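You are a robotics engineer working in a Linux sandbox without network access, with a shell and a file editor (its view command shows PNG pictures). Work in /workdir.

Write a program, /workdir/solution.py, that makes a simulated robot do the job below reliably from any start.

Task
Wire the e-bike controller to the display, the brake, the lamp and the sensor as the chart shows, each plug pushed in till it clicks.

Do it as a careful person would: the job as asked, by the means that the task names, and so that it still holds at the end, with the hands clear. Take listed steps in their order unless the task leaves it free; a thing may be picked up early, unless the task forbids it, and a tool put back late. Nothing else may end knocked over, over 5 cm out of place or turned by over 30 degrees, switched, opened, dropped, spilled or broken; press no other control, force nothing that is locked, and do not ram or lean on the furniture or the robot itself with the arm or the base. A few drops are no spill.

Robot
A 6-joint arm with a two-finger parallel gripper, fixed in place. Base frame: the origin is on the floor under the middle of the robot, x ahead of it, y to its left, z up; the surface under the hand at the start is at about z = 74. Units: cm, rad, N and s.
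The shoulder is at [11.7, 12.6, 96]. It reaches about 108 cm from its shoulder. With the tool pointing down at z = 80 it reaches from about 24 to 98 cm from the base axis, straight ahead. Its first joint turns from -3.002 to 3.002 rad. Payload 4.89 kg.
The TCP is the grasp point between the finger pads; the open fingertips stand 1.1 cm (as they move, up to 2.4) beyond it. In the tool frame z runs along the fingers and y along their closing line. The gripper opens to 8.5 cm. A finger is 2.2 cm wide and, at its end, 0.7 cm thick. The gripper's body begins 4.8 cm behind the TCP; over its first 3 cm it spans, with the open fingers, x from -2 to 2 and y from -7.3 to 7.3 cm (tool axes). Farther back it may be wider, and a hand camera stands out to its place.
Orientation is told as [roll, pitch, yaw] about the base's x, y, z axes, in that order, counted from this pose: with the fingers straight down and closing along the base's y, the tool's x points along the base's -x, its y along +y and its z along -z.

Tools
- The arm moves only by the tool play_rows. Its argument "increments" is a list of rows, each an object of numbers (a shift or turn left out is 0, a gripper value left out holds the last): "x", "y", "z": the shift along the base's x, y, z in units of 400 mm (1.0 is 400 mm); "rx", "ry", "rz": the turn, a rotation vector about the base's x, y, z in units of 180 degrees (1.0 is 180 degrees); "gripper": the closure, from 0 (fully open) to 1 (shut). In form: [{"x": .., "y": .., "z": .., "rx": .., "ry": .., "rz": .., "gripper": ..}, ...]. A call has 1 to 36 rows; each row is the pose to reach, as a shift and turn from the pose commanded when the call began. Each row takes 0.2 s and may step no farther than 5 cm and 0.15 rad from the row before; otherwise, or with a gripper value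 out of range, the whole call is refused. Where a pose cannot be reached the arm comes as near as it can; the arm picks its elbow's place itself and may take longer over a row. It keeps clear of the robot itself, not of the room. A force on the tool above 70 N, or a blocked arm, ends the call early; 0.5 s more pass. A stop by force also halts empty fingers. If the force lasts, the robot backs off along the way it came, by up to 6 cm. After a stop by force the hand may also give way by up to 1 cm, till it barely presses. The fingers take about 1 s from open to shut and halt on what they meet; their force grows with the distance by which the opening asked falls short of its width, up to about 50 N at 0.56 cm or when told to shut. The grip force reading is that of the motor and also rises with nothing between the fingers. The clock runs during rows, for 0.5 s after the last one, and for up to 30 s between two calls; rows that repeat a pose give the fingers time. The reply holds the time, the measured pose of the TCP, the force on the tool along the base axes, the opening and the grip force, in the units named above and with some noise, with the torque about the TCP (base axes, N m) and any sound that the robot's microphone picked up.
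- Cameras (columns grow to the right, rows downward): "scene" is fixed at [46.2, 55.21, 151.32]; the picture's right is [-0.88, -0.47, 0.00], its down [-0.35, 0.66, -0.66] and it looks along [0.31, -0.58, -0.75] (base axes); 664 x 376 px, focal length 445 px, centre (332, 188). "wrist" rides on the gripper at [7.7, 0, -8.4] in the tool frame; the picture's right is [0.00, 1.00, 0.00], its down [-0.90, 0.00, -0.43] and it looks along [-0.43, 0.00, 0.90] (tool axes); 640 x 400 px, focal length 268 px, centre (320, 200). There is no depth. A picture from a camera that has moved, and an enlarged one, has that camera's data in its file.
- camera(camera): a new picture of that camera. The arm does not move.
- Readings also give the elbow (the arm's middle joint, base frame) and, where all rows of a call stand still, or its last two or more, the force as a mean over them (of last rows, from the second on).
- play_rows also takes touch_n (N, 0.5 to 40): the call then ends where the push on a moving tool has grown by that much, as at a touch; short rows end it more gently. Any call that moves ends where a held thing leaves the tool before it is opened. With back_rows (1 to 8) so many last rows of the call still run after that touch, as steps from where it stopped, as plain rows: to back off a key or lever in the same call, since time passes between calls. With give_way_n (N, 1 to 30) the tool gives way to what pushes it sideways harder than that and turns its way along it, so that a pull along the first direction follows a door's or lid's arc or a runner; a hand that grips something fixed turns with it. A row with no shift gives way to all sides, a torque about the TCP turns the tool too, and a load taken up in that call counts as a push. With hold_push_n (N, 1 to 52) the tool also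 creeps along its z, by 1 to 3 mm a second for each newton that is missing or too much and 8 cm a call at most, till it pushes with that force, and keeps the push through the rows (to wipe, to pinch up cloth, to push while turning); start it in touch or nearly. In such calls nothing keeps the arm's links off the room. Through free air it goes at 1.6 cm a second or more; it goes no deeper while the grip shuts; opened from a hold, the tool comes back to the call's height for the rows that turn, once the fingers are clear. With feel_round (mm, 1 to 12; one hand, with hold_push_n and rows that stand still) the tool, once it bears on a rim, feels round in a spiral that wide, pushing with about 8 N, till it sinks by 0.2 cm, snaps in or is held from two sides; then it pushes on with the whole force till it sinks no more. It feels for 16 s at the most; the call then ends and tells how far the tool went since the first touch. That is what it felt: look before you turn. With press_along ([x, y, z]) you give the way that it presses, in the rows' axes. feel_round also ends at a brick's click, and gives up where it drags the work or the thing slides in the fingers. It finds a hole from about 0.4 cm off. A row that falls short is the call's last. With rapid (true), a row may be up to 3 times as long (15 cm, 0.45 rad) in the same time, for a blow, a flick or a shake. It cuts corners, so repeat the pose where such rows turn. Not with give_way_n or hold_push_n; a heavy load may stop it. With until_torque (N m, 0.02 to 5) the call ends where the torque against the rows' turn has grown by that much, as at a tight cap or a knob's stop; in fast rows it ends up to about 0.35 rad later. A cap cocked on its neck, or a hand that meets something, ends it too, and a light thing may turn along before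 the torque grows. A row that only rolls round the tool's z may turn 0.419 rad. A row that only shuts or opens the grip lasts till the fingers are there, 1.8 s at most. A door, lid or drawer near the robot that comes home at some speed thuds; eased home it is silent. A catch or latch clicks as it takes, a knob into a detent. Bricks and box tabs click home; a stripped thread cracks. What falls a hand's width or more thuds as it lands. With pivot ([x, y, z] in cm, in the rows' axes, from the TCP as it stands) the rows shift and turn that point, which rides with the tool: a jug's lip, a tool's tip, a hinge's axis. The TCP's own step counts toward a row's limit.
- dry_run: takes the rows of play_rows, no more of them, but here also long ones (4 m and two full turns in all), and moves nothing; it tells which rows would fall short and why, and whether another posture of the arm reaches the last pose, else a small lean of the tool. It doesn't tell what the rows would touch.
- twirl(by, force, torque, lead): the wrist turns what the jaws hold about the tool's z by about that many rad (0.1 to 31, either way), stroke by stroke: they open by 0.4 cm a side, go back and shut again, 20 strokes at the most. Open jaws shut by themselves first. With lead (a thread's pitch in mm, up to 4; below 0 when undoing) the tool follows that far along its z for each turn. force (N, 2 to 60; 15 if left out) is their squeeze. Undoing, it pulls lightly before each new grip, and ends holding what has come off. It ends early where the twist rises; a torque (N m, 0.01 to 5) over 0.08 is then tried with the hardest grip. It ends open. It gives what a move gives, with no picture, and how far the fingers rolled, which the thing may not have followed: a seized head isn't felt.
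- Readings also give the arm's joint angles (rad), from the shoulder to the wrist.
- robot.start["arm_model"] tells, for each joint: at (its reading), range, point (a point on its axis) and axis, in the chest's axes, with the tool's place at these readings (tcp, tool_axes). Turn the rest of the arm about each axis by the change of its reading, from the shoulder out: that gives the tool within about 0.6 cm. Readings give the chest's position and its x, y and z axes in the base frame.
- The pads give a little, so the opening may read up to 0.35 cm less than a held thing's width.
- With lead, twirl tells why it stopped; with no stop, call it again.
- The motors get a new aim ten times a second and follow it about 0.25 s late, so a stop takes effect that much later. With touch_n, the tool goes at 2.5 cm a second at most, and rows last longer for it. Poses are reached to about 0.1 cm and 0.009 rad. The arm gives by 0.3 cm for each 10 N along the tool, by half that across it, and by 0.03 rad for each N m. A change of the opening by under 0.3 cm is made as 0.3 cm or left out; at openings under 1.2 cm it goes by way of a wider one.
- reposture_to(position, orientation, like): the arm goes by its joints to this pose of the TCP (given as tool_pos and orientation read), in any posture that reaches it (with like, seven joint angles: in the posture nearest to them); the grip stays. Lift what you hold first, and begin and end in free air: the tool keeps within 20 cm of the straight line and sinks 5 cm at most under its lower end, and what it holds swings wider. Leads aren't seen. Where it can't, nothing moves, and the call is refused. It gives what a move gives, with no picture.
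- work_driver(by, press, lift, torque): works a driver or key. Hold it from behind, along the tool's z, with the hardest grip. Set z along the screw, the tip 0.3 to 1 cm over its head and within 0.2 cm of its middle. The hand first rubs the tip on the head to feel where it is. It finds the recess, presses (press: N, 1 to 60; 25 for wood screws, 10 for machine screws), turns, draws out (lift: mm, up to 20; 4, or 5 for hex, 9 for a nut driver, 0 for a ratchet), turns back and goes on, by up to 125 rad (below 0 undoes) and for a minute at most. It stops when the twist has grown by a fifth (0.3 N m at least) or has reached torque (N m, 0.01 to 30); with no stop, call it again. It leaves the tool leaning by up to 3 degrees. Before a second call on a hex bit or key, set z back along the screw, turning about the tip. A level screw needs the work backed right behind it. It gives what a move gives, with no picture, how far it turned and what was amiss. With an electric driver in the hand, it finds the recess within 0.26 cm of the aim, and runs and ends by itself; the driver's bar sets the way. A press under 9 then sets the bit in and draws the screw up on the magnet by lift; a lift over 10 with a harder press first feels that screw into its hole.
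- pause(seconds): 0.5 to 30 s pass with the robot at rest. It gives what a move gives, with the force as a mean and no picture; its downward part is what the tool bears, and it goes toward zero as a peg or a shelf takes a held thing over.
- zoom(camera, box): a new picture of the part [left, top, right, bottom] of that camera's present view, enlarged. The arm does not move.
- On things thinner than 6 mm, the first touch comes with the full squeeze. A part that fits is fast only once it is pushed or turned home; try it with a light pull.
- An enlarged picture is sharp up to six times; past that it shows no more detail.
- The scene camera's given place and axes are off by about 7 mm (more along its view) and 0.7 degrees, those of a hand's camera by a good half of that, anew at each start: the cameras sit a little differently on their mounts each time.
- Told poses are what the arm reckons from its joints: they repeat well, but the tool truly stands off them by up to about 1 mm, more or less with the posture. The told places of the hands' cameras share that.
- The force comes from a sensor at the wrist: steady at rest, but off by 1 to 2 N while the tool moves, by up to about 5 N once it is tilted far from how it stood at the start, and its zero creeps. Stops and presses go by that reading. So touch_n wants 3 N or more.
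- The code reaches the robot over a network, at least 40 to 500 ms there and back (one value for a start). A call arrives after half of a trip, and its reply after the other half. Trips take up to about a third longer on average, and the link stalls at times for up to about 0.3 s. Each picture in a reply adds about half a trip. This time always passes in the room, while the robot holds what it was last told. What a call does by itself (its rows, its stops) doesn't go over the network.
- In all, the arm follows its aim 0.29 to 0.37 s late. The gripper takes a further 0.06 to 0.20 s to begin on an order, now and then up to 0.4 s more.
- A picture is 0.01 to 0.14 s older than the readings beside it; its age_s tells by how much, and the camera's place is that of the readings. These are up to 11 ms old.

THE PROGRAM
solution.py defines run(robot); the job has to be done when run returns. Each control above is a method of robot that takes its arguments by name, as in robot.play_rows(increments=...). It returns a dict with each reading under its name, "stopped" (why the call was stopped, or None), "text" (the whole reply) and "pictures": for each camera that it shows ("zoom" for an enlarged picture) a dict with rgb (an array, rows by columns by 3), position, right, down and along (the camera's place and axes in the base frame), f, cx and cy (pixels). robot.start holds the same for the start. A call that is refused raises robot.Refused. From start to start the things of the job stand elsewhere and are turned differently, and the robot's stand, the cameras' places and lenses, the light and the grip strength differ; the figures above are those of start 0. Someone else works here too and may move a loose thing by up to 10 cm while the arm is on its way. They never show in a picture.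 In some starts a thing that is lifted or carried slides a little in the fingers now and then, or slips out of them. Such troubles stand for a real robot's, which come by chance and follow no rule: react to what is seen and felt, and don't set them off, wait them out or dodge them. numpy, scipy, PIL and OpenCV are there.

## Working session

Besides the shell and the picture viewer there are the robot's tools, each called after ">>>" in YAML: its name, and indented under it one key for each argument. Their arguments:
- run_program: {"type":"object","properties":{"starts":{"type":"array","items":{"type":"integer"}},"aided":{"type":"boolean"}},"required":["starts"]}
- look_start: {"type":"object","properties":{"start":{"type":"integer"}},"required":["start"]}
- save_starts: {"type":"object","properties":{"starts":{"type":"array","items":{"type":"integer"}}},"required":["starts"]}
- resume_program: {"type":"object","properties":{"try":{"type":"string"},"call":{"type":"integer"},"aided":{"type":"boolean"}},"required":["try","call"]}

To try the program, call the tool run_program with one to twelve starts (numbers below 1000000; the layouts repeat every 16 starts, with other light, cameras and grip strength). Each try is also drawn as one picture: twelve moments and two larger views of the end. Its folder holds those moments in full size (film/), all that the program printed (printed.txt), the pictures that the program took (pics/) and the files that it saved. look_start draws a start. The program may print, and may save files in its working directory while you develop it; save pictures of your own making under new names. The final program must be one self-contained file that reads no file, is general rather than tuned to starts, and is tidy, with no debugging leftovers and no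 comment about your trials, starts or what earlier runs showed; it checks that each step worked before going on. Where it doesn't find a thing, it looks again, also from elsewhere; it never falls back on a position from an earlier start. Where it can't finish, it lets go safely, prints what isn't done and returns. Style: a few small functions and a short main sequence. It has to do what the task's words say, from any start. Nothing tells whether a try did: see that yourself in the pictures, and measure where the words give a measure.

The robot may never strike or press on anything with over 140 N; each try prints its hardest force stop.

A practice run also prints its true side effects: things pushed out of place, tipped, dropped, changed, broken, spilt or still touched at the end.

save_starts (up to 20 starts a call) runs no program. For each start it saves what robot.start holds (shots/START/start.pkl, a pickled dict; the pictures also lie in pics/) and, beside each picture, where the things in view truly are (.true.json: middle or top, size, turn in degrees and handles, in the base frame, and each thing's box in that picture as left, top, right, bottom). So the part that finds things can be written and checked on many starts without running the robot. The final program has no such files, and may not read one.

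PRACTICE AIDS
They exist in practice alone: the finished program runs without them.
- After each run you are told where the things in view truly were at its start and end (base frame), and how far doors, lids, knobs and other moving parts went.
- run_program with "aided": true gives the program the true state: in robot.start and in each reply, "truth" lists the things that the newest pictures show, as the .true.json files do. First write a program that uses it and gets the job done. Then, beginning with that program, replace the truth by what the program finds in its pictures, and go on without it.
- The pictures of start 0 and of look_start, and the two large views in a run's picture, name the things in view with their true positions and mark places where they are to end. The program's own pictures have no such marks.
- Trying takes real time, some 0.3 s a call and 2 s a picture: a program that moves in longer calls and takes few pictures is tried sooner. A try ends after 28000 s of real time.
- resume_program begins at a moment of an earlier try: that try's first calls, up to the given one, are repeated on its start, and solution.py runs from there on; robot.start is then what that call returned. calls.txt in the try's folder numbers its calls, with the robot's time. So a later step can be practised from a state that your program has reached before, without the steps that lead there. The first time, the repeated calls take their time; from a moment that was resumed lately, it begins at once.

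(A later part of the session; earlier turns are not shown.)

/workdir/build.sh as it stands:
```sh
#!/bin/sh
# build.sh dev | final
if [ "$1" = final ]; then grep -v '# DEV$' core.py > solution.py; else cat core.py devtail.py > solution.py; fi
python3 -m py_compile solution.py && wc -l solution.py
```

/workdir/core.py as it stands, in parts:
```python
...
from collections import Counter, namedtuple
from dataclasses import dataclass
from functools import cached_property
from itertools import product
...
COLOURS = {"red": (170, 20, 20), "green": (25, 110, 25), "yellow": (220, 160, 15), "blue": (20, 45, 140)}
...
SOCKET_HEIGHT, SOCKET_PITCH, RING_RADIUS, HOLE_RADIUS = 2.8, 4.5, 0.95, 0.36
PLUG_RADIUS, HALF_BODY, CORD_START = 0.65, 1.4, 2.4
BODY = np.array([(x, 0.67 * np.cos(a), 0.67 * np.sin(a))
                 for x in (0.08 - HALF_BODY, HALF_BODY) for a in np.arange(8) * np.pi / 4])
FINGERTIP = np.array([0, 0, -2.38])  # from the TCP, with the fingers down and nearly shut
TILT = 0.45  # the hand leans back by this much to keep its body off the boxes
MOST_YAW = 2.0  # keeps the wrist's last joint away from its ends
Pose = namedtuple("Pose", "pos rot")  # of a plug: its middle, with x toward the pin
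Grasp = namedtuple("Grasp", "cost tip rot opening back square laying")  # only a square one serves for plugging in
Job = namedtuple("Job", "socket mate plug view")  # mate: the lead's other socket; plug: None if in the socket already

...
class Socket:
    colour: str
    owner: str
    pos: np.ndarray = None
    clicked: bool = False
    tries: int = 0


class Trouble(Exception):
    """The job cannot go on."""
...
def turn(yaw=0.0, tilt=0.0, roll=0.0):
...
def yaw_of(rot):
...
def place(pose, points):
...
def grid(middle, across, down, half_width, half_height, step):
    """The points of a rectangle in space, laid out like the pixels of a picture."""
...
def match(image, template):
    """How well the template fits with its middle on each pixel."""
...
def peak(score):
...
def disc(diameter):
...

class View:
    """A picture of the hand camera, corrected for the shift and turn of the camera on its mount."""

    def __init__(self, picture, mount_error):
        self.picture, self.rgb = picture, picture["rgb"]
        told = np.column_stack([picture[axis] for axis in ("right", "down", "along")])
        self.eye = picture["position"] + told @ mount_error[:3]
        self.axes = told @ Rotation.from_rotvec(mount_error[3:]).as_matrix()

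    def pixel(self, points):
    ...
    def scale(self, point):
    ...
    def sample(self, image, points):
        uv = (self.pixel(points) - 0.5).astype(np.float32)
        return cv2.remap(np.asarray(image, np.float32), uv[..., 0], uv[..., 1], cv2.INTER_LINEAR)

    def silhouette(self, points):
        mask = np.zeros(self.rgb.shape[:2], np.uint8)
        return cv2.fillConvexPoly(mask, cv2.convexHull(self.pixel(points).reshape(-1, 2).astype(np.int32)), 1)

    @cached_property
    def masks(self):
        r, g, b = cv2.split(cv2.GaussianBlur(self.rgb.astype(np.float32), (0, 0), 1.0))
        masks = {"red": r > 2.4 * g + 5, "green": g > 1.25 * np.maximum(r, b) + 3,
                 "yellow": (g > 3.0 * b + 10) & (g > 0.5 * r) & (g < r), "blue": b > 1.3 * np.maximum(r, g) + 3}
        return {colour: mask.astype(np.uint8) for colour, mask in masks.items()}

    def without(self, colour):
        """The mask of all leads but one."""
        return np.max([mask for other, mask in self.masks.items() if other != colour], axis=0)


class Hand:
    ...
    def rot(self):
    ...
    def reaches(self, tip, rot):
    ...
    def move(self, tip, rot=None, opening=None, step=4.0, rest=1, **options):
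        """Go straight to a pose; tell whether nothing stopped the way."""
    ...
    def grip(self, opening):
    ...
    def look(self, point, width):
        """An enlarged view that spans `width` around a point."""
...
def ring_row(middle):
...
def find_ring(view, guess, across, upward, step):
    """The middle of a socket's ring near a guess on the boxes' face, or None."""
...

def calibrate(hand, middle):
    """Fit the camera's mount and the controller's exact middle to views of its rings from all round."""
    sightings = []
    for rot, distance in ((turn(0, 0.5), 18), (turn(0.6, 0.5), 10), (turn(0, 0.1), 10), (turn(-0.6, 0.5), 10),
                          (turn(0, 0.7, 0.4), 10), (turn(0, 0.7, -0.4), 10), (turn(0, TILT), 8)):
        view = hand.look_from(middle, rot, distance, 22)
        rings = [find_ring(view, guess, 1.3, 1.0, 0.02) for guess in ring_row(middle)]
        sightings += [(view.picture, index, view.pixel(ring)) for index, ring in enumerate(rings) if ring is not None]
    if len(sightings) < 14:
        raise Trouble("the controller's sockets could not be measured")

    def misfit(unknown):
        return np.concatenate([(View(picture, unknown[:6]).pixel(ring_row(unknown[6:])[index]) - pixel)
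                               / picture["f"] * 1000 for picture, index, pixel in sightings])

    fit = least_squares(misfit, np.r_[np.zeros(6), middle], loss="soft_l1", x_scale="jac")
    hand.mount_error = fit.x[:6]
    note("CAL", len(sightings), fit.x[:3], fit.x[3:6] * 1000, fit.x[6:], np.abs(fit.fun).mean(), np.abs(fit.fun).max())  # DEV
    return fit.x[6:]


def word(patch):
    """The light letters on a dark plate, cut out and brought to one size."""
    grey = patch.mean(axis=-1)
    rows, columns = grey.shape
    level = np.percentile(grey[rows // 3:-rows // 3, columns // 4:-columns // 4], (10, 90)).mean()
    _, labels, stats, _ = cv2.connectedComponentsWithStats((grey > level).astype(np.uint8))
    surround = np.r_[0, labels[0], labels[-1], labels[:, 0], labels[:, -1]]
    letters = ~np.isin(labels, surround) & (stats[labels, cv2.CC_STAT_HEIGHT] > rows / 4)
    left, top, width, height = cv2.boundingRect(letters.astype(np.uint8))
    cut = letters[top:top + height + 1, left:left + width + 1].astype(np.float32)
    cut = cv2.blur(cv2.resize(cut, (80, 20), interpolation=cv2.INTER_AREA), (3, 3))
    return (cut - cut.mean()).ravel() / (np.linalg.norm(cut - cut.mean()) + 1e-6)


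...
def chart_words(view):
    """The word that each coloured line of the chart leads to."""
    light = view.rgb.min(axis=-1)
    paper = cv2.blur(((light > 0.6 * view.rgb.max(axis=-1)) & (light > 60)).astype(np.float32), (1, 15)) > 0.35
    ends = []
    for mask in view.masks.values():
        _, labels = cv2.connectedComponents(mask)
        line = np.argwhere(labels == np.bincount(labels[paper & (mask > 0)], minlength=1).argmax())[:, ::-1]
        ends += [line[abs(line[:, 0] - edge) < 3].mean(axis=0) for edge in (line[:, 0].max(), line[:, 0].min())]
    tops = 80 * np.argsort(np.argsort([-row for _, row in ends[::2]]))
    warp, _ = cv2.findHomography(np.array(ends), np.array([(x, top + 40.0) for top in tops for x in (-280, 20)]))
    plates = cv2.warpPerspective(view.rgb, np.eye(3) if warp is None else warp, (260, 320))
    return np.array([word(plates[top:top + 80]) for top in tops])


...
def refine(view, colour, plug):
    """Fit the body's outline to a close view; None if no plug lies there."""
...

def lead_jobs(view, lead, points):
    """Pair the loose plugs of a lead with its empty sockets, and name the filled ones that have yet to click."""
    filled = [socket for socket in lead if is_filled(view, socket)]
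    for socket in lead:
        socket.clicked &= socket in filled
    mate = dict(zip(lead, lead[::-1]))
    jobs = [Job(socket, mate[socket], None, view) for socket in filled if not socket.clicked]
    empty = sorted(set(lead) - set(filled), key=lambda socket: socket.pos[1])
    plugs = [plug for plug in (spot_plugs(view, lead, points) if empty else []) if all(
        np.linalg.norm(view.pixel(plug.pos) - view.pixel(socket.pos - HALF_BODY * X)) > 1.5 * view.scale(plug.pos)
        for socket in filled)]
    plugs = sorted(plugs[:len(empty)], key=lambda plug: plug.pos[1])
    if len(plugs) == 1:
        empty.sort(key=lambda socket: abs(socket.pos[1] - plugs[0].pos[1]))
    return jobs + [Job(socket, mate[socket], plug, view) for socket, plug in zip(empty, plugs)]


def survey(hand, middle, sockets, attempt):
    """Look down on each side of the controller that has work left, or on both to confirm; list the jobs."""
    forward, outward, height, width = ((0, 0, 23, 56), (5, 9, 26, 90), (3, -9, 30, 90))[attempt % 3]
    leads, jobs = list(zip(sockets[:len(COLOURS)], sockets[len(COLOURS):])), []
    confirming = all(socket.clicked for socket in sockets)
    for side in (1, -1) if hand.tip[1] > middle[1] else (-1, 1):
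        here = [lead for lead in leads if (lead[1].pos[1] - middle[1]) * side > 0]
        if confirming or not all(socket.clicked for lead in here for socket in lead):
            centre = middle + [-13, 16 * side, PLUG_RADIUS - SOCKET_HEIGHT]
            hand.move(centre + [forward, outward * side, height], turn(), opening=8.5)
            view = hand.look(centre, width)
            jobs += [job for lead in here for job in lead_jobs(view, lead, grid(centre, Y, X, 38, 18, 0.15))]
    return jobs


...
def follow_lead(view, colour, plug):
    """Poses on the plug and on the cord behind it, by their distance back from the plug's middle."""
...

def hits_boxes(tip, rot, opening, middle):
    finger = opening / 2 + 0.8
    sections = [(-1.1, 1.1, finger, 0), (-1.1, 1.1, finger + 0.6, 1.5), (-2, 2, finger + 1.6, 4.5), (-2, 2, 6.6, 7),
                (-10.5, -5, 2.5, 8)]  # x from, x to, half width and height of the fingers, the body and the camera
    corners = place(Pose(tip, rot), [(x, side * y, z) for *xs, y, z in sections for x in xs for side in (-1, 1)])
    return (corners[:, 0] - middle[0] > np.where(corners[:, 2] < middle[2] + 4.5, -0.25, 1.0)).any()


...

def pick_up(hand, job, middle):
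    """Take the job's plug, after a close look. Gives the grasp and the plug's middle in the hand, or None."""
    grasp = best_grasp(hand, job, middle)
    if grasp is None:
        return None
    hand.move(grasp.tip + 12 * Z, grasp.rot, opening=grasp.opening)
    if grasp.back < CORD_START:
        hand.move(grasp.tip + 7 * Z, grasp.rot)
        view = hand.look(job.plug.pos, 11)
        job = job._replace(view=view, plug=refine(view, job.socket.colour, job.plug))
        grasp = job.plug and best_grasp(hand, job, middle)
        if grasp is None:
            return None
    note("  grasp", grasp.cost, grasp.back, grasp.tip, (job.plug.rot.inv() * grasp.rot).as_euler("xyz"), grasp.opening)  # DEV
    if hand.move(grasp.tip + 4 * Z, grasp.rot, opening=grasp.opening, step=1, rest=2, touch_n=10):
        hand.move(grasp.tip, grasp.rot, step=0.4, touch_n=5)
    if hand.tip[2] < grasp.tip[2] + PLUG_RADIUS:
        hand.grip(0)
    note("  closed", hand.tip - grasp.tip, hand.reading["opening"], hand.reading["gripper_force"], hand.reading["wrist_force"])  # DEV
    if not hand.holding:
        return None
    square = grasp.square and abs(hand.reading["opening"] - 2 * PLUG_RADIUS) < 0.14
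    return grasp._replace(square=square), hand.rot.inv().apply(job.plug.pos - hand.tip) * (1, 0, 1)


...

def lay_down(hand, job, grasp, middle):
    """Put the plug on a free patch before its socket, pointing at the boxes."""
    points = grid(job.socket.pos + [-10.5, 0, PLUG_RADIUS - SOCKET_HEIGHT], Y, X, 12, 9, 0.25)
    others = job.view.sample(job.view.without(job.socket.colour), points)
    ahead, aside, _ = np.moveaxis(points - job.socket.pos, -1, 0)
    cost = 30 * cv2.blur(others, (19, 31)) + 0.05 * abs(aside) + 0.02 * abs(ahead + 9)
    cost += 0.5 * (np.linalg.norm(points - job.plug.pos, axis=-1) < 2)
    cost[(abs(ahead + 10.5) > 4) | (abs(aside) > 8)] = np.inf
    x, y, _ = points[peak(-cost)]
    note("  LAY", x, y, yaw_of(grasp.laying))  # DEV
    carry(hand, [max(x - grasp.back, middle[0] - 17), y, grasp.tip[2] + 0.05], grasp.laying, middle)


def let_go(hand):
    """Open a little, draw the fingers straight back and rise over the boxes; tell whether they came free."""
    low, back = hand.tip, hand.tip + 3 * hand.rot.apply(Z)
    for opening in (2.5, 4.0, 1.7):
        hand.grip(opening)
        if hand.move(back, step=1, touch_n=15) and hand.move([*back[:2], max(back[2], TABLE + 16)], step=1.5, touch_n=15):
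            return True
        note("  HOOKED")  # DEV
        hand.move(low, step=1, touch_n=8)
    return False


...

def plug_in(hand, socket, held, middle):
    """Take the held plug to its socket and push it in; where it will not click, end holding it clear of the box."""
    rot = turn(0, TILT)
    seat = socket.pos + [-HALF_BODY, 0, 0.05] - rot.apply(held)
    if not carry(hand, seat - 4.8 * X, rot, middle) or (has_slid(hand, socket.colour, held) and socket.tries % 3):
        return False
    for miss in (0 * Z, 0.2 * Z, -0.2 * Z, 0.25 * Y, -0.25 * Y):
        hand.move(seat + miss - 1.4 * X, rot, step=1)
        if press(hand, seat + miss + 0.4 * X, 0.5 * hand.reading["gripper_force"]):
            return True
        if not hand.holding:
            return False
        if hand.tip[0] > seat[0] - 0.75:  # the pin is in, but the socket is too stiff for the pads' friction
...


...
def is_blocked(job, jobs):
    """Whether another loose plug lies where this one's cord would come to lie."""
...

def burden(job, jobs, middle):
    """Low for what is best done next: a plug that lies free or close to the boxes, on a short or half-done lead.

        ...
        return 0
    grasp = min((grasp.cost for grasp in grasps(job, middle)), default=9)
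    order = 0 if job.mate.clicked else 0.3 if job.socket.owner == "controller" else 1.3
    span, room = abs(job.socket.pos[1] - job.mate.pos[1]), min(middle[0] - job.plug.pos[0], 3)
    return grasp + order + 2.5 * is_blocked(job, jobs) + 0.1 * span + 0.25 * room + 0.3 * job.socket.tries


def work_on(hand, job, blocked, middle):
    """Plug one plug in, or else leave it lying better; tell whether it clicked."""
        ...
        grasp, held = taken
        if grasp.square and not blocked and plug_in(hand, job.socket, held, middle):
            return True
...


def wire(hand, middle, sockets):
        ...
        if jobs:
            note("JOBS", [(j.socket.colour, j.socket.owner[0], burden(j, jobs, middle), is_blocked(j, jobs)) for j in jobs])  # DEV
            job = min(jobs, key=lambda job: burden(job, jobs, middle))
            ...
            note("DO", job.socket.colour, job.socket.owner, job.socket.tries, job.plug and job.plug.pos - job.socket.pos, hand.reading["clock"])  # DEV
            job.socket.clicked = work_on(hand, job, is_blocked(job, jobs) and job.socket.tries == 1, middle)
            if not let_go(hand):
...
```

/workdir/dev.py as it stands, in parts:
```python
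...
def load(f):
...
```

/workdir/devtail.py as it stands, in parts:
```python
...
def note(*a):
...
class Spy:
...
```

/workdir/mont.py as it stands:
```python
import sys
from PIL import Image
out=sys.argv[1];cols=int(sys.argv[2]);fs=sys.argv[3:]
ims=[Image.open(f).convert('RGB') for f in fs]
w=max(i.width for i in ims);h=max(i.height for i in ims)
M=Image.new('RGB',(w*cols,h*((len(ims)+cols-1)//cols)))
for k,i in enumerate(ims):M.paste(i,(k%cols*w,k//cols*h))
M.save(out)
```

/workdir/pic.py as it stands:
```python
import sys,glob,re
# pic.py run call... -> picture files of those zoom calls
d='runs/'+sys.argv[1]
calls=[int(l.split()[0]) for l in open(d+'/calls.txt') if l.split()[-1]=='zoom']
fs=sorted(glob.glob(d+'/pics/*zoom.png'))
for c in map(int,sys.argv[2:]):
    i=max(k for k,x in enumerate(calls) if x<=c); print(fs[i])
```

View /tmp/m.png

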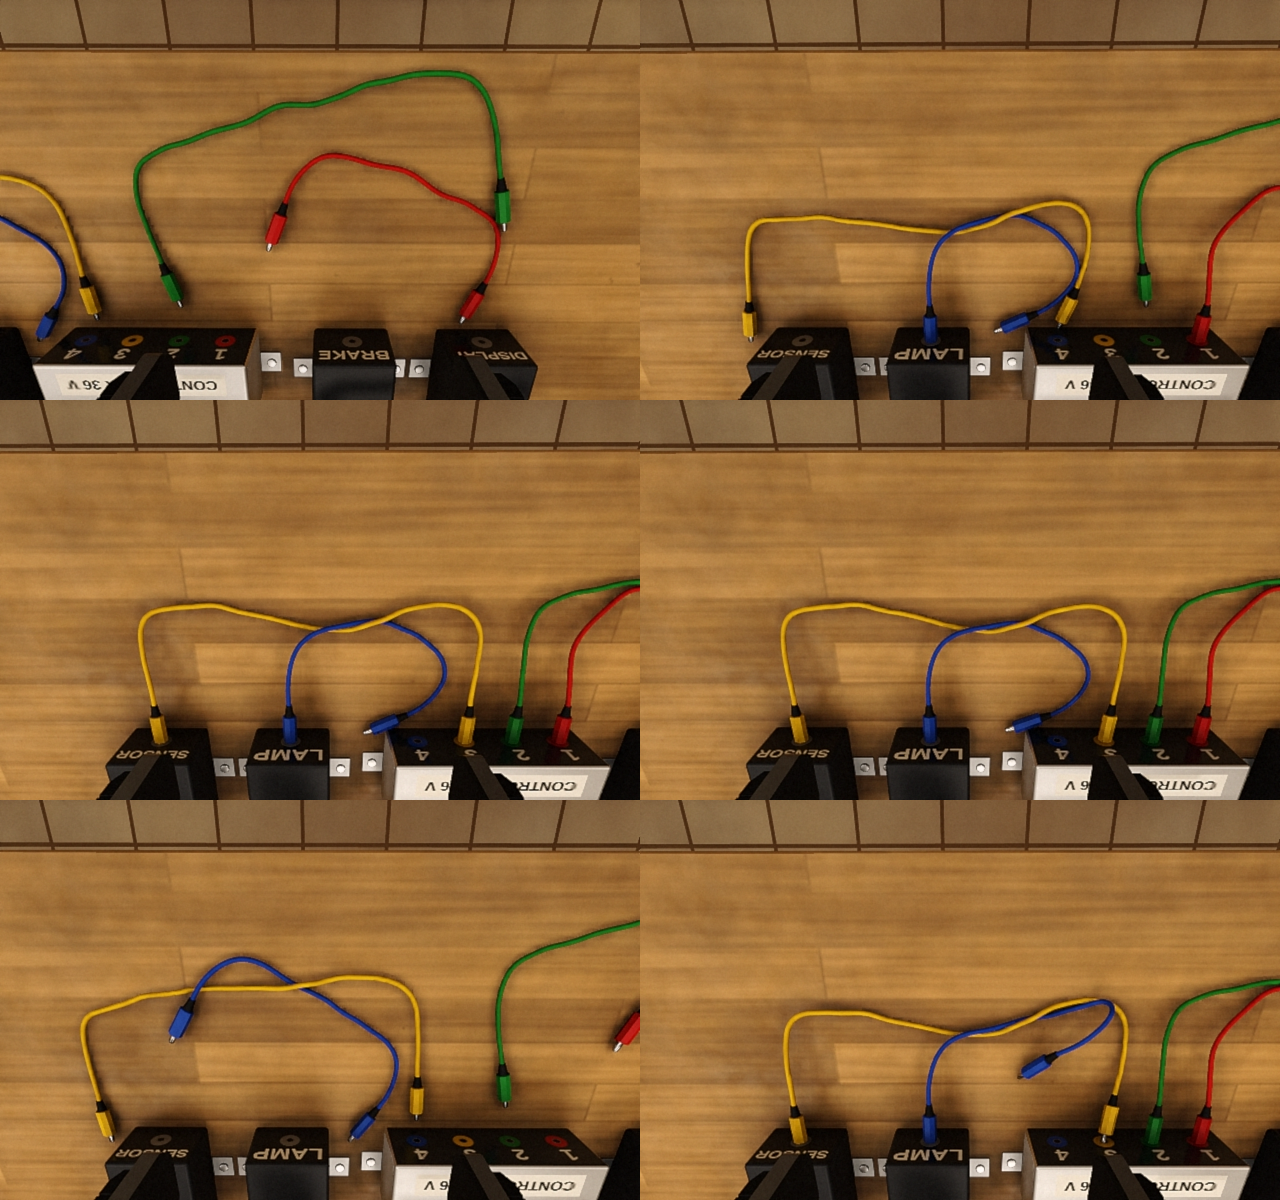

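```bash
cd /workdir && cp core.py core_v3.py && python3 - <<'EOF'
s=open('/workdir/core.py').read()
def rep(a,b):
    global s
    assert s.count(a)==1,(s.count(a),a)
    s=s.replace(a,b)
rep("from dataclasses import dataclass\n","from dataclasses import dataclass, field\n")
rep('''FINGERTIP = ''','''SEATED = np.array([(-back, side * radius, -drop) for side in (-1, 1) for drop in (0, 1.4, 2.8)  # a plug and its shadow
                   for back, radius in ((0.5, 0.7), (1.6, 0.7), (2.8, 0.7), (3.8, 0.3), (5, 0.25), (6, 0.25))])
FINGERTIP = ''')
rep('''Job = namedtuple("Job", "socket mate plug view")  # mate: the lead's other socket; plug: None if in the socket already''',
'''Job = namedtuple("Job", "socket mate plug view obstacles")  # plug is None where it stands in the socket already''')
rep('''    tries: int = 0
''','''    tries: int = 0
    grasped_at: list = field(default_factory=list)
''')
rep("def lead_jobs(view, lead, points):","def lead_jobs(view, lead, points, obstacles):")
rep("Job(socket, mate[socket], None, view)","Job(socket, mate[socket], None, view, obstacles)")
rep("Job(socket, mate[socket], plug, view)","Job(socket, mate[socket], plug, view, obstacles)")
rep('''    confirming = all(socket.clicked for socket in sockets)
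''','''    confirming = all(socket.clicked for socket in sockets)
    obstacles = np.reshape([socket.pos + SEATED for socket in sockets if socket.clicked], (-1, 3))
''')
rep('''            view = hand.look(centre, width)
            jobs += [job for lead in here for job in lead_jobs(view, lead, grid(centre, Y, X, 38, 18, 0.15))]''',
'''            view, points = hand.look(centre, width), grid(centre, Y, X, 38, 18, 0.15)
            jobs += [job for lead in here for job in lead_jobs(view, lead, points, obstacles)]''')

a=s.index('def hits_boxes('); b=s.index('def let_go(')
s=s[:a]+'''def collides(job, pose, opening):
    """Whether the hand, coming down to a pose of its fingertips, would meet the boxes or a plug in its socket."""
    finger = opening / 2 + 0.8
    heights, depths, widths = (0, 1.5, 4.5, 7), (1.1, 1.1, 2, 2), (finger, finger + 0.6, finger + 1.6, 6.6)
    outline = [(x * depth, y * width, height) for height, depth, width in zip(heights, depths, widths)
               for x, y in product((-1, 1), repeat=2)] + list(product((-10.5, -5), (-2.5, 2.5), (8,)))  # and the camera
    ahead, _, above = (place(pose, outline) - job.socket.pos).T
    x, y, z = ((job.obstacles - pose.pos) @ pose.rot.as_matrix()).T
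    return ((ahead > np.where(above < 4.5, -0.25, 1.0)).any()
            or ((abs(x) < np.interp(z, heights, depths)) & (abs(y) < np.interp(z, heights, widths))).any())


def grasps(job):
    """The ways to take a plug or its cord, best first: square, with no other lead in the way, and not tried before."""
    view, colour, floor, options = job.view, job.socket.colour, job.socket.pos[2] - SOCKET_HEIGHT, []
    outside = 1 - cv2.dilate(view.silhouette(place(job.plug, BODY)), disc(0.4 * view.scale(job.plug.pos)))
    foreign, clutter = np.float32(view.without(colour)), np.float32(view.without(colour) | view.masks[colour] & outside)
    for (back, pose), skew, (tilt, flip) in product(follow_lead(view, colour, job.plug).items(),
                                                    (0, -0.25, 0.25, -0.5, 0.5), ((TILT, 0), (0, 0), (0, np.pi))):
        level, opening = pose.rot * turn(skew + flip), 2.3 + 3.4 * abs(skew)
        tip = np.r_[pose.pos[:2], floor + (0.13 if back < CORD_START else 0.05) + 1.1 * np.sin(tilt)]
        if abs(yaw_of(level)) > MOST_YAW or collides(job, Pose(tip, level * turn(0, tilt)), opening):
            continue
        jaws = grid([-0.2, 0, floor + 0.4 - tip[2]], Y, X, opening / 2 + 0.95, 1.4, 0.1)
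        points, between = place(Pose(tip, level), jaws), abs(jaws[..., 1]) < PLUG_RADIUS
        overlap = np.where(between, 3 * view.sample(foreign, points), view.sample(clutter, points)).sum()
        repeats = sum(np.linalg.norm(tip - earlier) < 1.5 for earlier in job.socket.grasped_at)
        square = back == 0 and tilt == TILT
        cost = (0.01 * overlap + 0.5 * repeats + 0.4 * (not square) + 0.6 * (back > CORD_START)
                + 0.3 * np.sqrt(abs(back)) + 0.5 * abs(skew) + 0.2 * flip + 0.1 * (tilt == 0))
        laying = turn(np.clip(-np.sign(yaw_of(pose.rot)) * flip, -MOST_YAW, MOST_YAW), tilt)
        options.append(Grasp(cost, tip, level * turn(0, tilt), opening, back, square, laying))
    return sorted(options, key=lambda grasp: grasp.cost)


def best_grasp(hand, job):
    options = [grasp for grasp in grasps(job) if abs(yaw_of(grasp.rot) - yaw_of(hand.rot)) < MOST_YAW]
    return next((grasp for grasp in options[:25] if hand.reaches(grasp.tip, grasp.rot)), None)


def pick_up(hand, job):
    """Take the job's plug, after a close look. Gives the grasp and the plug's middle in the hand, or None."""
    grasp = rough = best_grasp(hand, job)
    if rough is None:
        return None
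    hand.move(rough.tip + 12 * Z, rough.rot, opening=rough.opening)
    if rough.back < CORD_START:
        hand.move(rough.tip + 7 * Z, rough.rot)
        view = hand.look(job.plug.pos, 11)
        job = job._replace(view=view, plug=refine(view, job.socket.colour, job.plug))
        grasp = job.plug and best_grasp(hand, job)
    job.socket.grasped_at.append((grasp or rough).tip)
    if grasp is None:
        return None
    note("  grasp", grasp.cost, grasp.back, grasp.tip, (job.plug.rot.inv() * grasp.rot).as_euler("xyz"), grasp.opening, yaw_of(grasp.rot))  # DEV
    if hand.move(grasp.tip + 4 * Z, grasp.rot, opening=grasp.opening, step=1, rest=2, touch_n=10):
        hand.move(grasp.tip, grasp.rot, step=0.4, touch_n=5)
    if hand.tip[2] < grasp.tip[2] + PLUG_RADIUS:
        hand.grip(0)
    note("  closed", hand.tip - grasp.tip, hand.reading["opening"], hand.reading["gripper_force"], hand.reading["wrist_force"])  # DEV
    if not hand.holding:
        return None
    square = grasp.square and abs(hand.reading["opening"] - 2 * PLUG_RADIUS) < 0.14
    return grasp._replace(square=square), hand.rot.inv().apply(job.plug.pos - hand.tip) * (1, 0, 1)


def carry(hand, tip, rot, socket):
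    """Take what is held to a pose, just over the other plugs, or back if it snags; tell whether it arrived."""
    origin, height = Pose(hand.tip, hand.rot), socket.pos[2] + 2.8
    if (hand.move([min(hand.tip[0], socket.pos[0] - 4), hand.tip[1], height], step=1, touch_n=10)
            and hand.move([*tip[:2], height], rot, step=1.5, touch_n=10)):
        hand.move(tip, rot, step=1, touch_n=8)
    elif hand.holding:
        note("  SNAG")  # DEV
        hand.move(*origin, step=1, touch_n=8)
        hand.grip(2.5)
    return hand.holding


def lay_down(hand, job, grasp):
    """Put the plug on a free patch before its socket, pointing at the boxes, with slack left in the cord."""
    socket, inward = job.socket, np.sign(job.mate.pos[1] - job.socket.pos[1])
    points = grid(socket.pos + [-10.5, 0, PLUG_RADIUS - SOCKET_HEIGHT], Y, X, 12, 9, 0.25)
    others = job.view.sample(job.view.without(socket.colour), points)
    ahead, aside, _ = np.moveaxis(points - socket.pos, -1, 0)
    cost = 30 * cv2.blur(others, (19, 31)) + 0.05 * abs(aside) + 0.02 * abs(ahead + 9)
    cost += 0.5 * (np.linalg.norm(points - job.plug.pos, axis=-1) < 2)
    cost[(abs(ahead + 10.5) > 4) | (abs(aside - 2 * inward) > 5)] = np.inf
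    x, y, _ = points[peak(-cost)]
    x, y = max(x - grasp.back, socket.pos[0] - 15), y + 0.5 * inward * max(grasp.back - CORD_START, 0)
    note("  LAY", x, y, yaw_of(grasp.laying))  # DEV
    carry(hand, [x, y, grasp.tip[2] + 0.05], grasp.laying, socket)


'''+s[b:]
rep("def plug_in(hand, socket, held, middle):","def plug_in(hand, socket, held):")
rep("carry(hand, seat - 4.8 * X, rot, middle)","carry(hand, seat - 4.8 * X, rot, socket)")
rep("def burden(job, jobs, middle):","def burden(job, jobs):")
rep("grasps(job, middle)), default=9)","grasps(job)), default=9)")
rep('''else 1.3
''','''else 3.5
''')
rep("min(middle[0] - job.plug.pos[0], 3)","min(job.socket.pos[0] - job.plug.pos[0], 3)")
rep("2.5 * is_blocked(job, jobs)","4 * is_blocked(job, jobs)")
rep("def work_on(hand, job, blocked, middle):","def work_on(hand, job, blocked):")
rep("pick_up(hand, job, middle)","pick_up(hand, job)")
rep("plug_in(hand, job.socket, held, middle)","plug_in(hand, job.socket, held)")
rep("lay_down(hand, job, grasp, middle)","lay_down(hand, job, grasp)")
s=s.replace("burden(j, jobs, middle)","burden(j, jobs)").replace("burden(job, jobs, middle)","burden(job, jobs)")
rep("job.socket.tries == 1, middle)","job.socket.tries == 1)")
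open('/workdir/core.py','w').write(s)
EOF
./build.sh dev; grep -n "middle" core.py | sed -n '30,70p' | cut -c1-140; sed -n '238,248p' runs/024_start28/calls.txt
```

```text
685 solution.py
387:            centre = middle + [-13, 16 * side, PLUG_RADIUS - SOCKET_HEIGHT]
397:    """Poses on the plug and on the cord behind it, by their distance back from the plug's middle."""
452:    """Take the job's plug, after a close look. Gives the grasp and the plug's middle in the hand, or None."""
615:def wire(hand, middle, sockets):
622:        jobs = survey(hand, middle, sockets, misses)
238 423.9 s play_rows
239 425.1 s play_rows
240 426.3 s play_rows
241 427.8 s play_rows
242 430.0 s play_rows
243 435.1 s play_rows
244 437.1 s play_rows
245 437.2 s zoom
246 439.5 s dry_run
247 441.8 s play_rows
248 446.2 s play_rows
```

```bash
cd /workdir && grep -h 'chart\|CAL' runs/024_start44/log.txt runs/024_start45/log.txt; python3 mont.py /tmp/m.png 2 $(python3 pic.py 024_start44 26 28) $(python3 pic.py 024_start45 26 28 30) $(python3 pic.py 024_start44 6)
```

```text
 16 CAL 17 [0.26 -0.42 0.29] [1.44 0.65 1.38] [91.53 -13.05 76.86] 0.48 1.22
 26 chart [0.00 2.00 3.00 1.00] [0.00 0.22 0.06 0.00]
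 28 chart [1.00 0.00 3.00 2.00] [0.92 0.92 0.90 0.97]
 16 CAL 28 [-0.40 -0.10 0.18] [-3.01 3.89 0.47] [81.49 -8.03 76.72] 0.36 1.15
 26 chart [0.00 1.00 2.00 3.00] [0.00 0.00 0.00 0.00]
 28 chart [1.00 3.00 0.00 2.00] [0.00 0.07 0.02 0.00]
 30 chart [1.00 0.00 3.00 2.00] [0.95 0.95 0.95 0.98]
```

View /tmp/m.png

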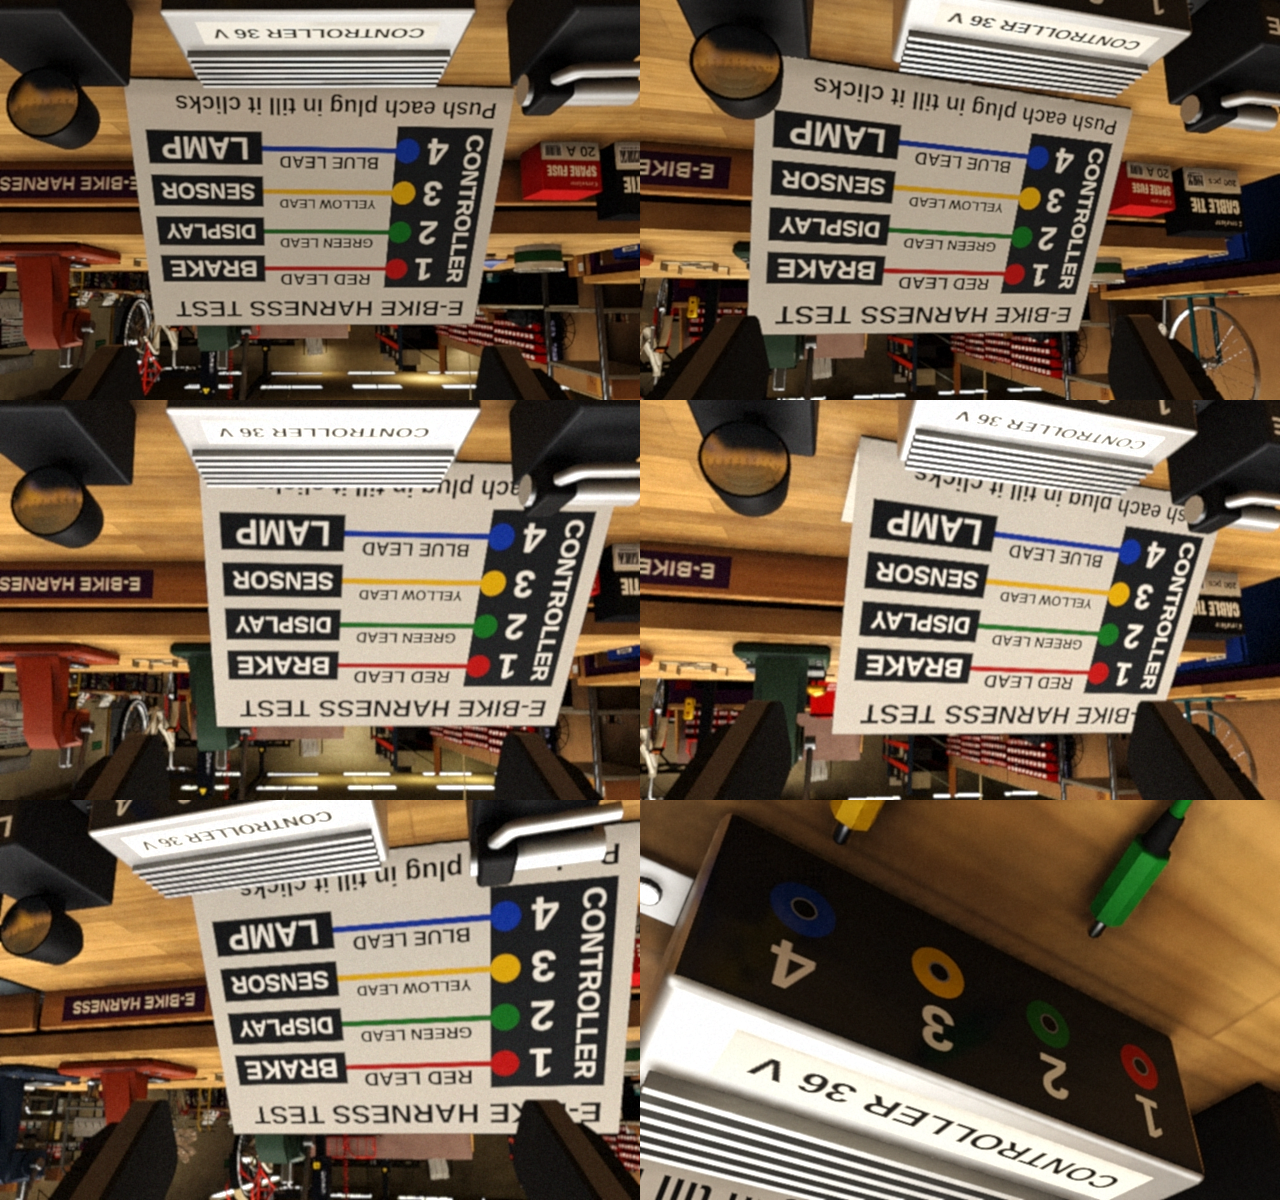

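```bash
cd /workdir && cat > /tmp/cw2.py <<'EOF'
import sys,re,glob,subprocess
sys.path.insert(0,'/workdir')
from core import *
import core
from dev import load
core.note=lambda *a:None
out=[]
for name,c in (('024_start44',26),('024_start45',26),('024_start45',28),('024_start43',26)):
    f=subprocess.check_output(['python3','pic.py',name,str(c)]).decode().split()[0]
    v=View(load(f),np.zeros(6))
    light = v.rgb.min(axis=-1)
    paper = cv2.blur(((light > 0.6 * v.rgb.max(axis=-1)) & (light > 60)).astype(np.float32), (1, 15)) > 0.35
    im=np.zeros(v.rgb.shape,np.uint8); im[paper]=90
    for col,m in v.masks.items(): im[m>0]=np.clip(np.array(COLOURS[col])*1.5,0,255)
    out.append(im)
cv2.imwrite('/tmp/m.png',np.vstack([np.hstack(out[:2]),np.hstack(out[2:])])[...,::-1])
EOF
python3 /tmp/cw2.py
cat > /tmp/cal.py <<'EOF'
import sys,re,glob,subprocess
sys.path.insert(0,'/workdir')
from core import *
import core
from dev import load
core.note=lambda *a:None
for name in sys.argv[1:]:
    log=open(f'runs/{name}/log.txt').read()
    mid=np.array(re.findall(r'controller \[([^\]]*)\]',log)[-1].split(),float)
    nums=[np.array(x.split(),float) for x in re.findall(r'\[([^\]]*)\]',[l for l in log.split('\n') if 'CAL' in l][0])]
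    err=np.r_[nums[0],nums[1]/1000]; middle=nums[2]
    print(name,mid,middle,err.round(3))
    for f in subprocess.check_output(['python3','pic.py',name,*map(str,range(4,17,2))]).decode().split():
        row=[]
        for e,m in ((np.zeros(6),mid),(err,middle)):
          v=View(load(f),e)
          for guess in ring_row(m):
            margin = RING_RADIUS + 0.25; step=0.02
            points = grid(guess, Y, -Z, 1.3 + margin, 1.0 + margin, step)
            patch = np.sqrt(v.sample(v.rgb, points))
            contrast = np.linalg.norm(patch - np.percentile(patch, 35, axis=(0, 1)), axis=-1).astype(np.float32)
            radius = np.linalg.norm(grid(np.zeros(3), Y, Z, margin, margin, step), axis=-1)
            score = match(contrast, np.clip(np.minimum(RING_RADIUS - radius, radius - HOLE_RADIUS) / 0.1 + 0.5, 0, 1))
            d=points[peak(score)]-guess
            row.append('%.2f(%5.2f %5.2f)'%(score.max(),d[1],d[2]))
        print(' '.join(row[:4]),'|',' '.join(r[:4] for r in row[4:]))
EOF
python3 /tmp/cal.py 024_start44 024_start43
```

```text
024_start44 [ 93.  -13.8  76.8] [ 91.53 -13.05  76.86] [ 0.26  -0.42   0.29   0.001  0.001  0.001]
0.88( 1.00 -1.00) 0.75( 0.66 -0.98) 0.87( 0.32 -0.98) 0.83(-0.02 -0.96) | 0.94 0.79 0.97 0.89
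0.10( 1.18 -0.56) 0.24( 1.30 -0.84) 0.80( 1.30 -0.86) 0.79( 0.88 -0.86) | 0.94 0.82 0.96 0.90
0.32( 1.30  0.14) 0.49( 1.00  0.22) 0.58( 0.32  0.20) 0.49(-0.56  0.24) | 0.93 0.83 0.95 0.90
0.42( 0.18 -1.00) 0.45(-0.40 -1.00) 0.47(-0.86  1.00) 0.39(-1.30 -1.00) | 0.95 0.81 0.96 0.89
0.48( 1.30 -0.34) 0.73( 1.26 -0.32) 0.85( 0.86 -0.34) 0.81( 0.46 -0.34) | 0.94 0.78 0.97 0.88
0.84( 0.60 -0.26) 0.72( 0.16 -0.24) 0.83(-0.28 -0.22) 0.82(-0.72 -0.20) | 0.94 0.77 0.97 0.89
0.84( 1.20 -0.76) 0.72( 0.74 -0.76) 0.82( 0.26 -0.74) 0.80(-0.20 -0.74) | 0.94 0.78 0.97 0.89
024_start43 [ 92.2 -13.4  76.8] [ 91.48 -12.96  76.82] [-0.33   0.22   0.52   0.006  0.008 -0.   ]
0.90( 1.00 -1.00) 0.75( 0.74 -1.00) 0.89( 0.46 -1.00) 0.80( 0.18 -1.00) | 0.95 0.80 0.97 0.89
0.19( 1.30  1.00) 0.59( 1.30 -1.00) 0.67( 1.02 -1.00) 0.59( 0.58 -1.00) | 0.94 0.80 0.97 0.90
0.33( 1.22  0.48) 0.46( 1.22  0.48) 0.54( 0.62  0.40) 0.45(-0.36  0.38) | 0.94 0.80 0.96 0.87
0.88( 0.70 -0.90) 0.73( 0.34 -0.90) 0.86(-0.04 -0.92) 0.74(-0.42 -0.88) | 0.94 0.80 0.97 0.82
0.66( 1.30 -0.48) 0.73( 1.24 -0.52) 0.88( 0.92 -0.54) 0.82( 0.58 -0.56) | 0.94 0.77 0.98 0.89
0.89( 0.72 -0.64) 0.73( 0.40 -0.62) 0.89( 0.08 -0.64) 0.82(-0.24 -0.64) | 0.94 0.78 0.98 0.88
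0.87( 1.24 -0.86) 0.71( 0.88 -0.88) 0.85( 0.48 -0.88) 0.77( 0.08 -0.90) | 0.94 0.78 0.97 0.87
```

View /tmp/m.png

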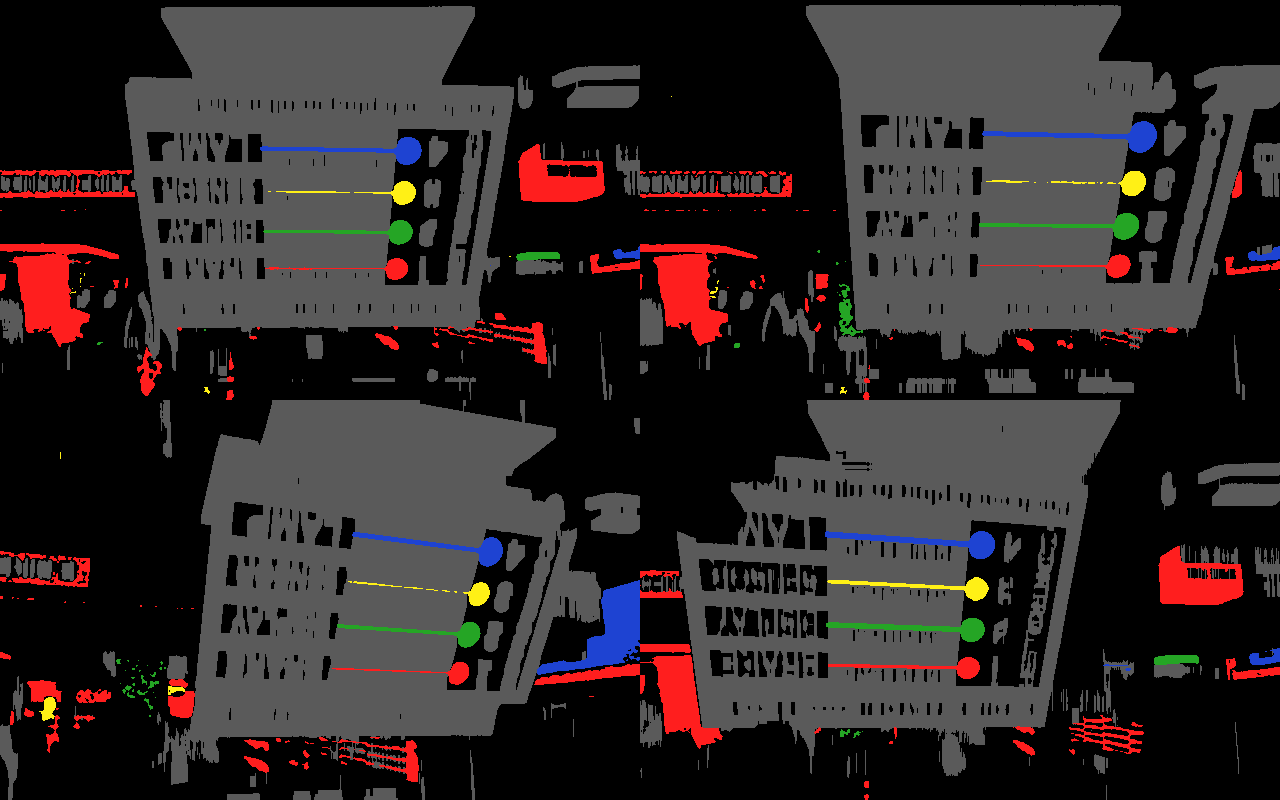

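```bash
cd /workdir && python3 - <<'EOF'
s=open('/workdir/core.py').read()
def rep(a,b):
    global s
    assert s.count(a)==1,(s.count(a),a)
    s=s.replace(a,b)
rep('''    @cached_property
    def masks(self):
        r, g, b = cv2.split(cv2.GaussianBlur(self.rgb.astype(np.float32), (0, 0), 1.0))
        masks = {"red": r > 2.4 * g + 5, "green": g > 1.25 * np.maximum(r, b) + 3,
                 "yellow": (g > 3.0 * b + 10) & (g > 0.5 * r) & (g < r), "blue": b > 1.3 * np.maximum(r, g) + 3}
        return {colour: mask.astype(np.uint8) for colour, mask in masks.items()}
''','''    @cached_property
    def masks(self):
        return colour_masks(self.rgb)
''')
rep('''class View:''','''def colour_masks(rgb):
    r, g, b = cv2.split(cv2.GaussianBlur(rgb.astype(np.float32), (0, 0), 1.0))
    masks = {"red": r > 2.4 * g + 5, "green": g > 1.25 * np.maximum(r, b) + 3,
             "yellow": (g > 3.0 * b + 10) & (g > 0.5 * r) & (g < r), "blue": b > 1.3 * np.maximum(r, g) + 3}
    return {colour: mask.astype(np.uint8) for colour, mask in masks.items()}


class View:''')
rep('''    for mask in view.masks.values():
        _, labels''','''    for mask in colour_masks(cv2.erode(view.rgb, np.ones((5, 1)))).values():  # thickened, lest the paper pales them
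        _, labels''')
a=s.index('def calibrate('); b=s.index('def word(')
s=s[:a]+'''def calibrate(hand, middle):
    """Fit the camera's mount and the controller's exact middle to views of its rings from all round."""
    pictures = [hand.look_from(middle, rot, distance, 24).picture for rot, distance in (
        (turn(0, 0.5), 18), (turn(0.6, 0.5), 10), (turn(0, 0.1), 10), (turn(-0.6, 0.5), 10),
        (turn(0, 0.7, 0.4), 10), (turn(0, 0.7, -0.4), 10), (turn(0, TILT), 8))]

    def misfit(unknown, sightings):
        return np.concatenate([(View(picture, unknown[:6]).pixel(ring_row(unknown[6:])[index]) - pixel)
                               / picture["f"] * 1000 for picture, index, pixel in sightings])

    for leeway, fewest in ((2.0, 8), (0.6, 16)):
        sightings = []
        for picture, (index, guess) in product(pictures, enumerate(ring_row(middle))):
            view = View(picture, hand.mount_error)
            ring = find_ring(view, guess, leeway, leeway, 0.02)
            if ring is not None:
                sightings.append((picture, index, view.pixel(ring)))
        if len(sightings) < fewest:
            raise Trouble("the controller's sockets could not be measured")
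        fit = least_squares(misfit, np.r_[hand.mount_error, middle], args=(sightings,), loss="soft_l1", x_scale="jac")
        hand.mount_error, middle = fit.x[:6], fit.x[6:]
        note("CAL" if fewest > 8 else "cal1", len(sightings), fit.x[:3], fit.x[3:6] * 1000, fit.x[6:], np.abs(fit.fun).mean(), np.abs(fit.fun).max())  # DEV
    return middle


'''+s[b:]
open('/workdir/core.py','w').write(s)
EOF
./build.sh dev
cat > /tmp/off.py <<'EOF'
import sys,re,glob,subprocess,time
sys.path.insert(0,'/workdir')
from core import *
import core
from dev import load
from multiprocessing import Pool
def job(name):
    notes=[]
    core.note=lambda *a:notes.append(a)
    log=open(f'runs/{name}/log.txt').read()
    mid=np.array(re.findall(r'controller \[([^\]]*)\]',log)[-1].split(),float)
    fs=subprocess.check_output(['python3','pic.py',name,*map(str,range(4,27,2))]).decode().split()
    class H:
        mount_error=np.zeros(6); it=iter(fs[:7])
        def look_from(s,*a): return View(load(next(s.it)),s.mount_error)
    h=H(); t=time.time(); m=calibrate(h,mid); t=time.time()-t
    cal=[n for n in notes if n[0] in('cal1','CAL')]
    labs=[]
    for f,o in zip(fs[7:11],(30,18,-18,-30)):
        v=View(load(f),h.mount_error); ring=find_ring(v,m+o*Y,6.5,0.4,0.04)
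        labs.append(word(v.sample(v.rgb, grid(ring + 2.35 * Z, -Y, -Z, 3.55, 1.2, 0.03))))
    res=[]
    for blur in (0,0.8,1.3):
        p=load(fs[11])
        if blur: p['rgb']=cv2.GaussianBlur(p['rgb'],(0,0),blur)
        L=chart_words(View(p,h.mount_error))@np.array(labs).T
        res.append(' '.join('%.2f'%x for x in np.sort(L[range(4),[1,0,3,2]])[:2]))
    return f"{name} {cal[0][1]} {cal[1][1]} {m.round(2)} max {cal[1][-1]:.1f} t {t:.1f} | "+' | '.join(res)
names=[d[5:] for r in ('022','023','024') for d in sorted(glob.glob(f'runs/{r}_start*'))]
with Pool(4) as P:
    for l in P.imap(job,names): print(l)
EOF
python3 /tmp/off.py
```

```text
693 solution.py
022_start16 28 28 [86.49  1.95 76.79] max 2.3 t 1.8 | 0.95 0.95 | 0.95 0.95 | 0.92 0.92
022_start17 28 28 [91.48  1.95 76.8 ] max 1.5 t 2.2 | 0.95 0.96 | 0.93 0.94 | 0.83 0.87
022_start19 28 28 [91.46  1.92 76.81] max 1.4 t 1.1 | 0.92 0.96 | 0.90 0.91 | 0.85 0.87
022_start20 28 28 [86.44 -3.03 76.75] max 1.3 t 2.2 | 0.95 0.97 | 0.95 0.96 | 0.86 0.88
022_start21 28 28 [91.5   1.98 76.8 ] max 1.0 t 1.5 | 0.81 0.90 | 0.84 0.88 | 0.82 0.85
022_start22 28 28 [ 81.46 -12.99  76.7 ] max 3.6 t 1.6 | 0.92 0.95 | 0.90 0.93 | 0.85 0.89
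022_start24 28 28 [86.52  1.99 76.83] max 1.3 t 1.7 | 0.92 0.94 | 0.91 0.94 | 0.81 0.86
022_start25 28 28 [81.47 -3.03 76.78] max 1.1 t 1.5 | 0.88 0.93 | 0.86 0.91 | 0.00 0.00
022_start26 27 28 [76.56  1.85 76.83] max 3.9 t 1.5 | 0.16 0.97 | 0.13 0.95 | 0.16 0.90
022_start27 28 28 [ 91.45 -13.09  76.79] max 1.0 t 1.8 | 0.25 0.96 | 0.25 0.94 | 0.24 0.90
022_start29 28 28 [81.49 -8.01 76.84] max 0.7 t 1.6 | 0.91 0.92 | 0.88 0.88 | 0.83 0.86
022_start30 27 28 [91.45  2.11 76.71] max 2.0 t 1.5 | 0.96 0.97 | 0.93 0.94 | 0.87 0.87
023_start16 28 28 [86.5   1.97 76.81] max 2.7 t 1.6 | 0.94 0.95 | 0.94 0.96 | 0.88 0.89
023_start17 28 28 [91.49  1.94 76.82] max 1.7 t 1.7 | 0.89 0.96 | 0.93 0.93 | 0.86 0.87
023_start18 28 28 [81.48 -3.05 76.77] max 1.0 t 1.7 | 0.96 0.96 | 0.92 0.95 | 0.86 0.87
023_start20 28 28 [86.44 -3.03 76.74] max 1.3 t 1.6 | 0.96 0.97 | 0.91 0.96 | 0.90 0.91
023_start23 28 28 [81.53 -3.04 76.83] max 0.9 t 1.9 | 0.97 0.98 | 0.94 0.96 | 0.91 0.91
023_start24 28 28 [86.51  1.96 76.85] max 1.1 t 1.6 | 0.95 0.96 | 0.88 0.94 | 0.79 0.83
023_start28 28 28 [ 91.48 -12.96  76.78] max 1.4 t 1.7 | 0.94 0.96 | 0.93 0.94 | 0.82 0.85
023_start31 28 28 [81.46  7.03 76.8 ] max 2.2 t 1.7 | 0.94 0.95 | 0.88 0.93 | 0.77 0.86
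024_start20 28 28 [86.44 -3.03 76.74] max 1.3 t 1.7 | 0.94 0.96 | 0.93 0.94 | 0.86 0.90
024_start28 28 28 [ 91.48 -12.95  76.78] max 1.8 t 1.8 | 0.93 0.96 | 0.92 0.93 | 0.82 0.84
024_start35 28 28 [91.52  1.98 76.82] max 1.5 t 1.6 | 0.94 0.96 | 0.93 0.94 | 0.88 0.88
024_start37 28 28 [91.52  1.94 76.92] max 1.9 t 1.8 | 0.87 0.93 | 0.78 0.91 | 0.80 0.86
024_start38 28 28 [ 81.49 -12.94  76.8 ] max 1.2 t 1.8 | 0.94 0.96 | 0.93 0.95 | 0.90 0.90
024_start41 28 28 [81.52 -3.03 76.8 ] max 0.9 t 1.8 | 0.89 0.93 | 0.90 0.91 | 0.80 0.84
024_start42 27 28 [76.49  1.98 76.8 ] max 1.9 t 1.7 | 0.15 0.92 | 0.15 0.94 | 0.12 0.89
024_start43 28 28 [ 91.49 -13.    76.82] max 1.0 t 1.7 | 0.26 0.94 | 0.26 0.92 | 0.24 0.89
024_start44 23 28 [ 91.5  -13.    76.82] max 1.7 t 1.5 | 0.94 0.95 | 0.91 0.92 | 0.00 0.00
024_start45 28 28 [81.49 -8.04 76.71] max 1.3 t 1.1 | 0.89 0.90 | 0.86 0.89 | 0.00 0.00
```

```bash
cd /workdir && cat > mkresume.py <<'EOF'
# mkresume.py RUN_startK "open sockets e.g. blue:controller,yellow:controller" -> solution.py that skips find_sockets
import sys,re
import numpy as np
log=open(f'runs/{sys.argv[1]}/log.txt').read()
n=[np.array(x.split(),float) for x in re.findall(r'\[([^\]]*)\]',[l for l in log.split('\n') if 'CAL' in l][0])]
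tail=f'''
_old_init = Spy.__init__
def _init(s, r):
    _old_init(s, r); s.start = r.camera(camera="wrist")
Spy.__init__ = _init
def find_sockets(hand, sockets):
    hand.mount_error = np.array({list(map(float,np.r_[n[0],n[1]/1000]))}); middle = np.array({list(map(float,n[2]))})
    for s, pos in zip(sockets, [*ring_row(middle), *(middle + o * Y for o in (19, 31.5, -31.5, -19))]):
        s.pos = pos; s.clicked = s.colour + ":" + s.owner not in {sys.argv[2]!r}
    {sys.argv[3] if len(sys.argv)>3 else 'pass'}
    return middle
'''
open('solution.py','w').write(open('core.py').read()+open('devtail.py').read()+tail)
EOF
python3 mkresume.py 024_start28 blue:controller && python3 -m py_compile solution.py
```

```text
(no output)
```

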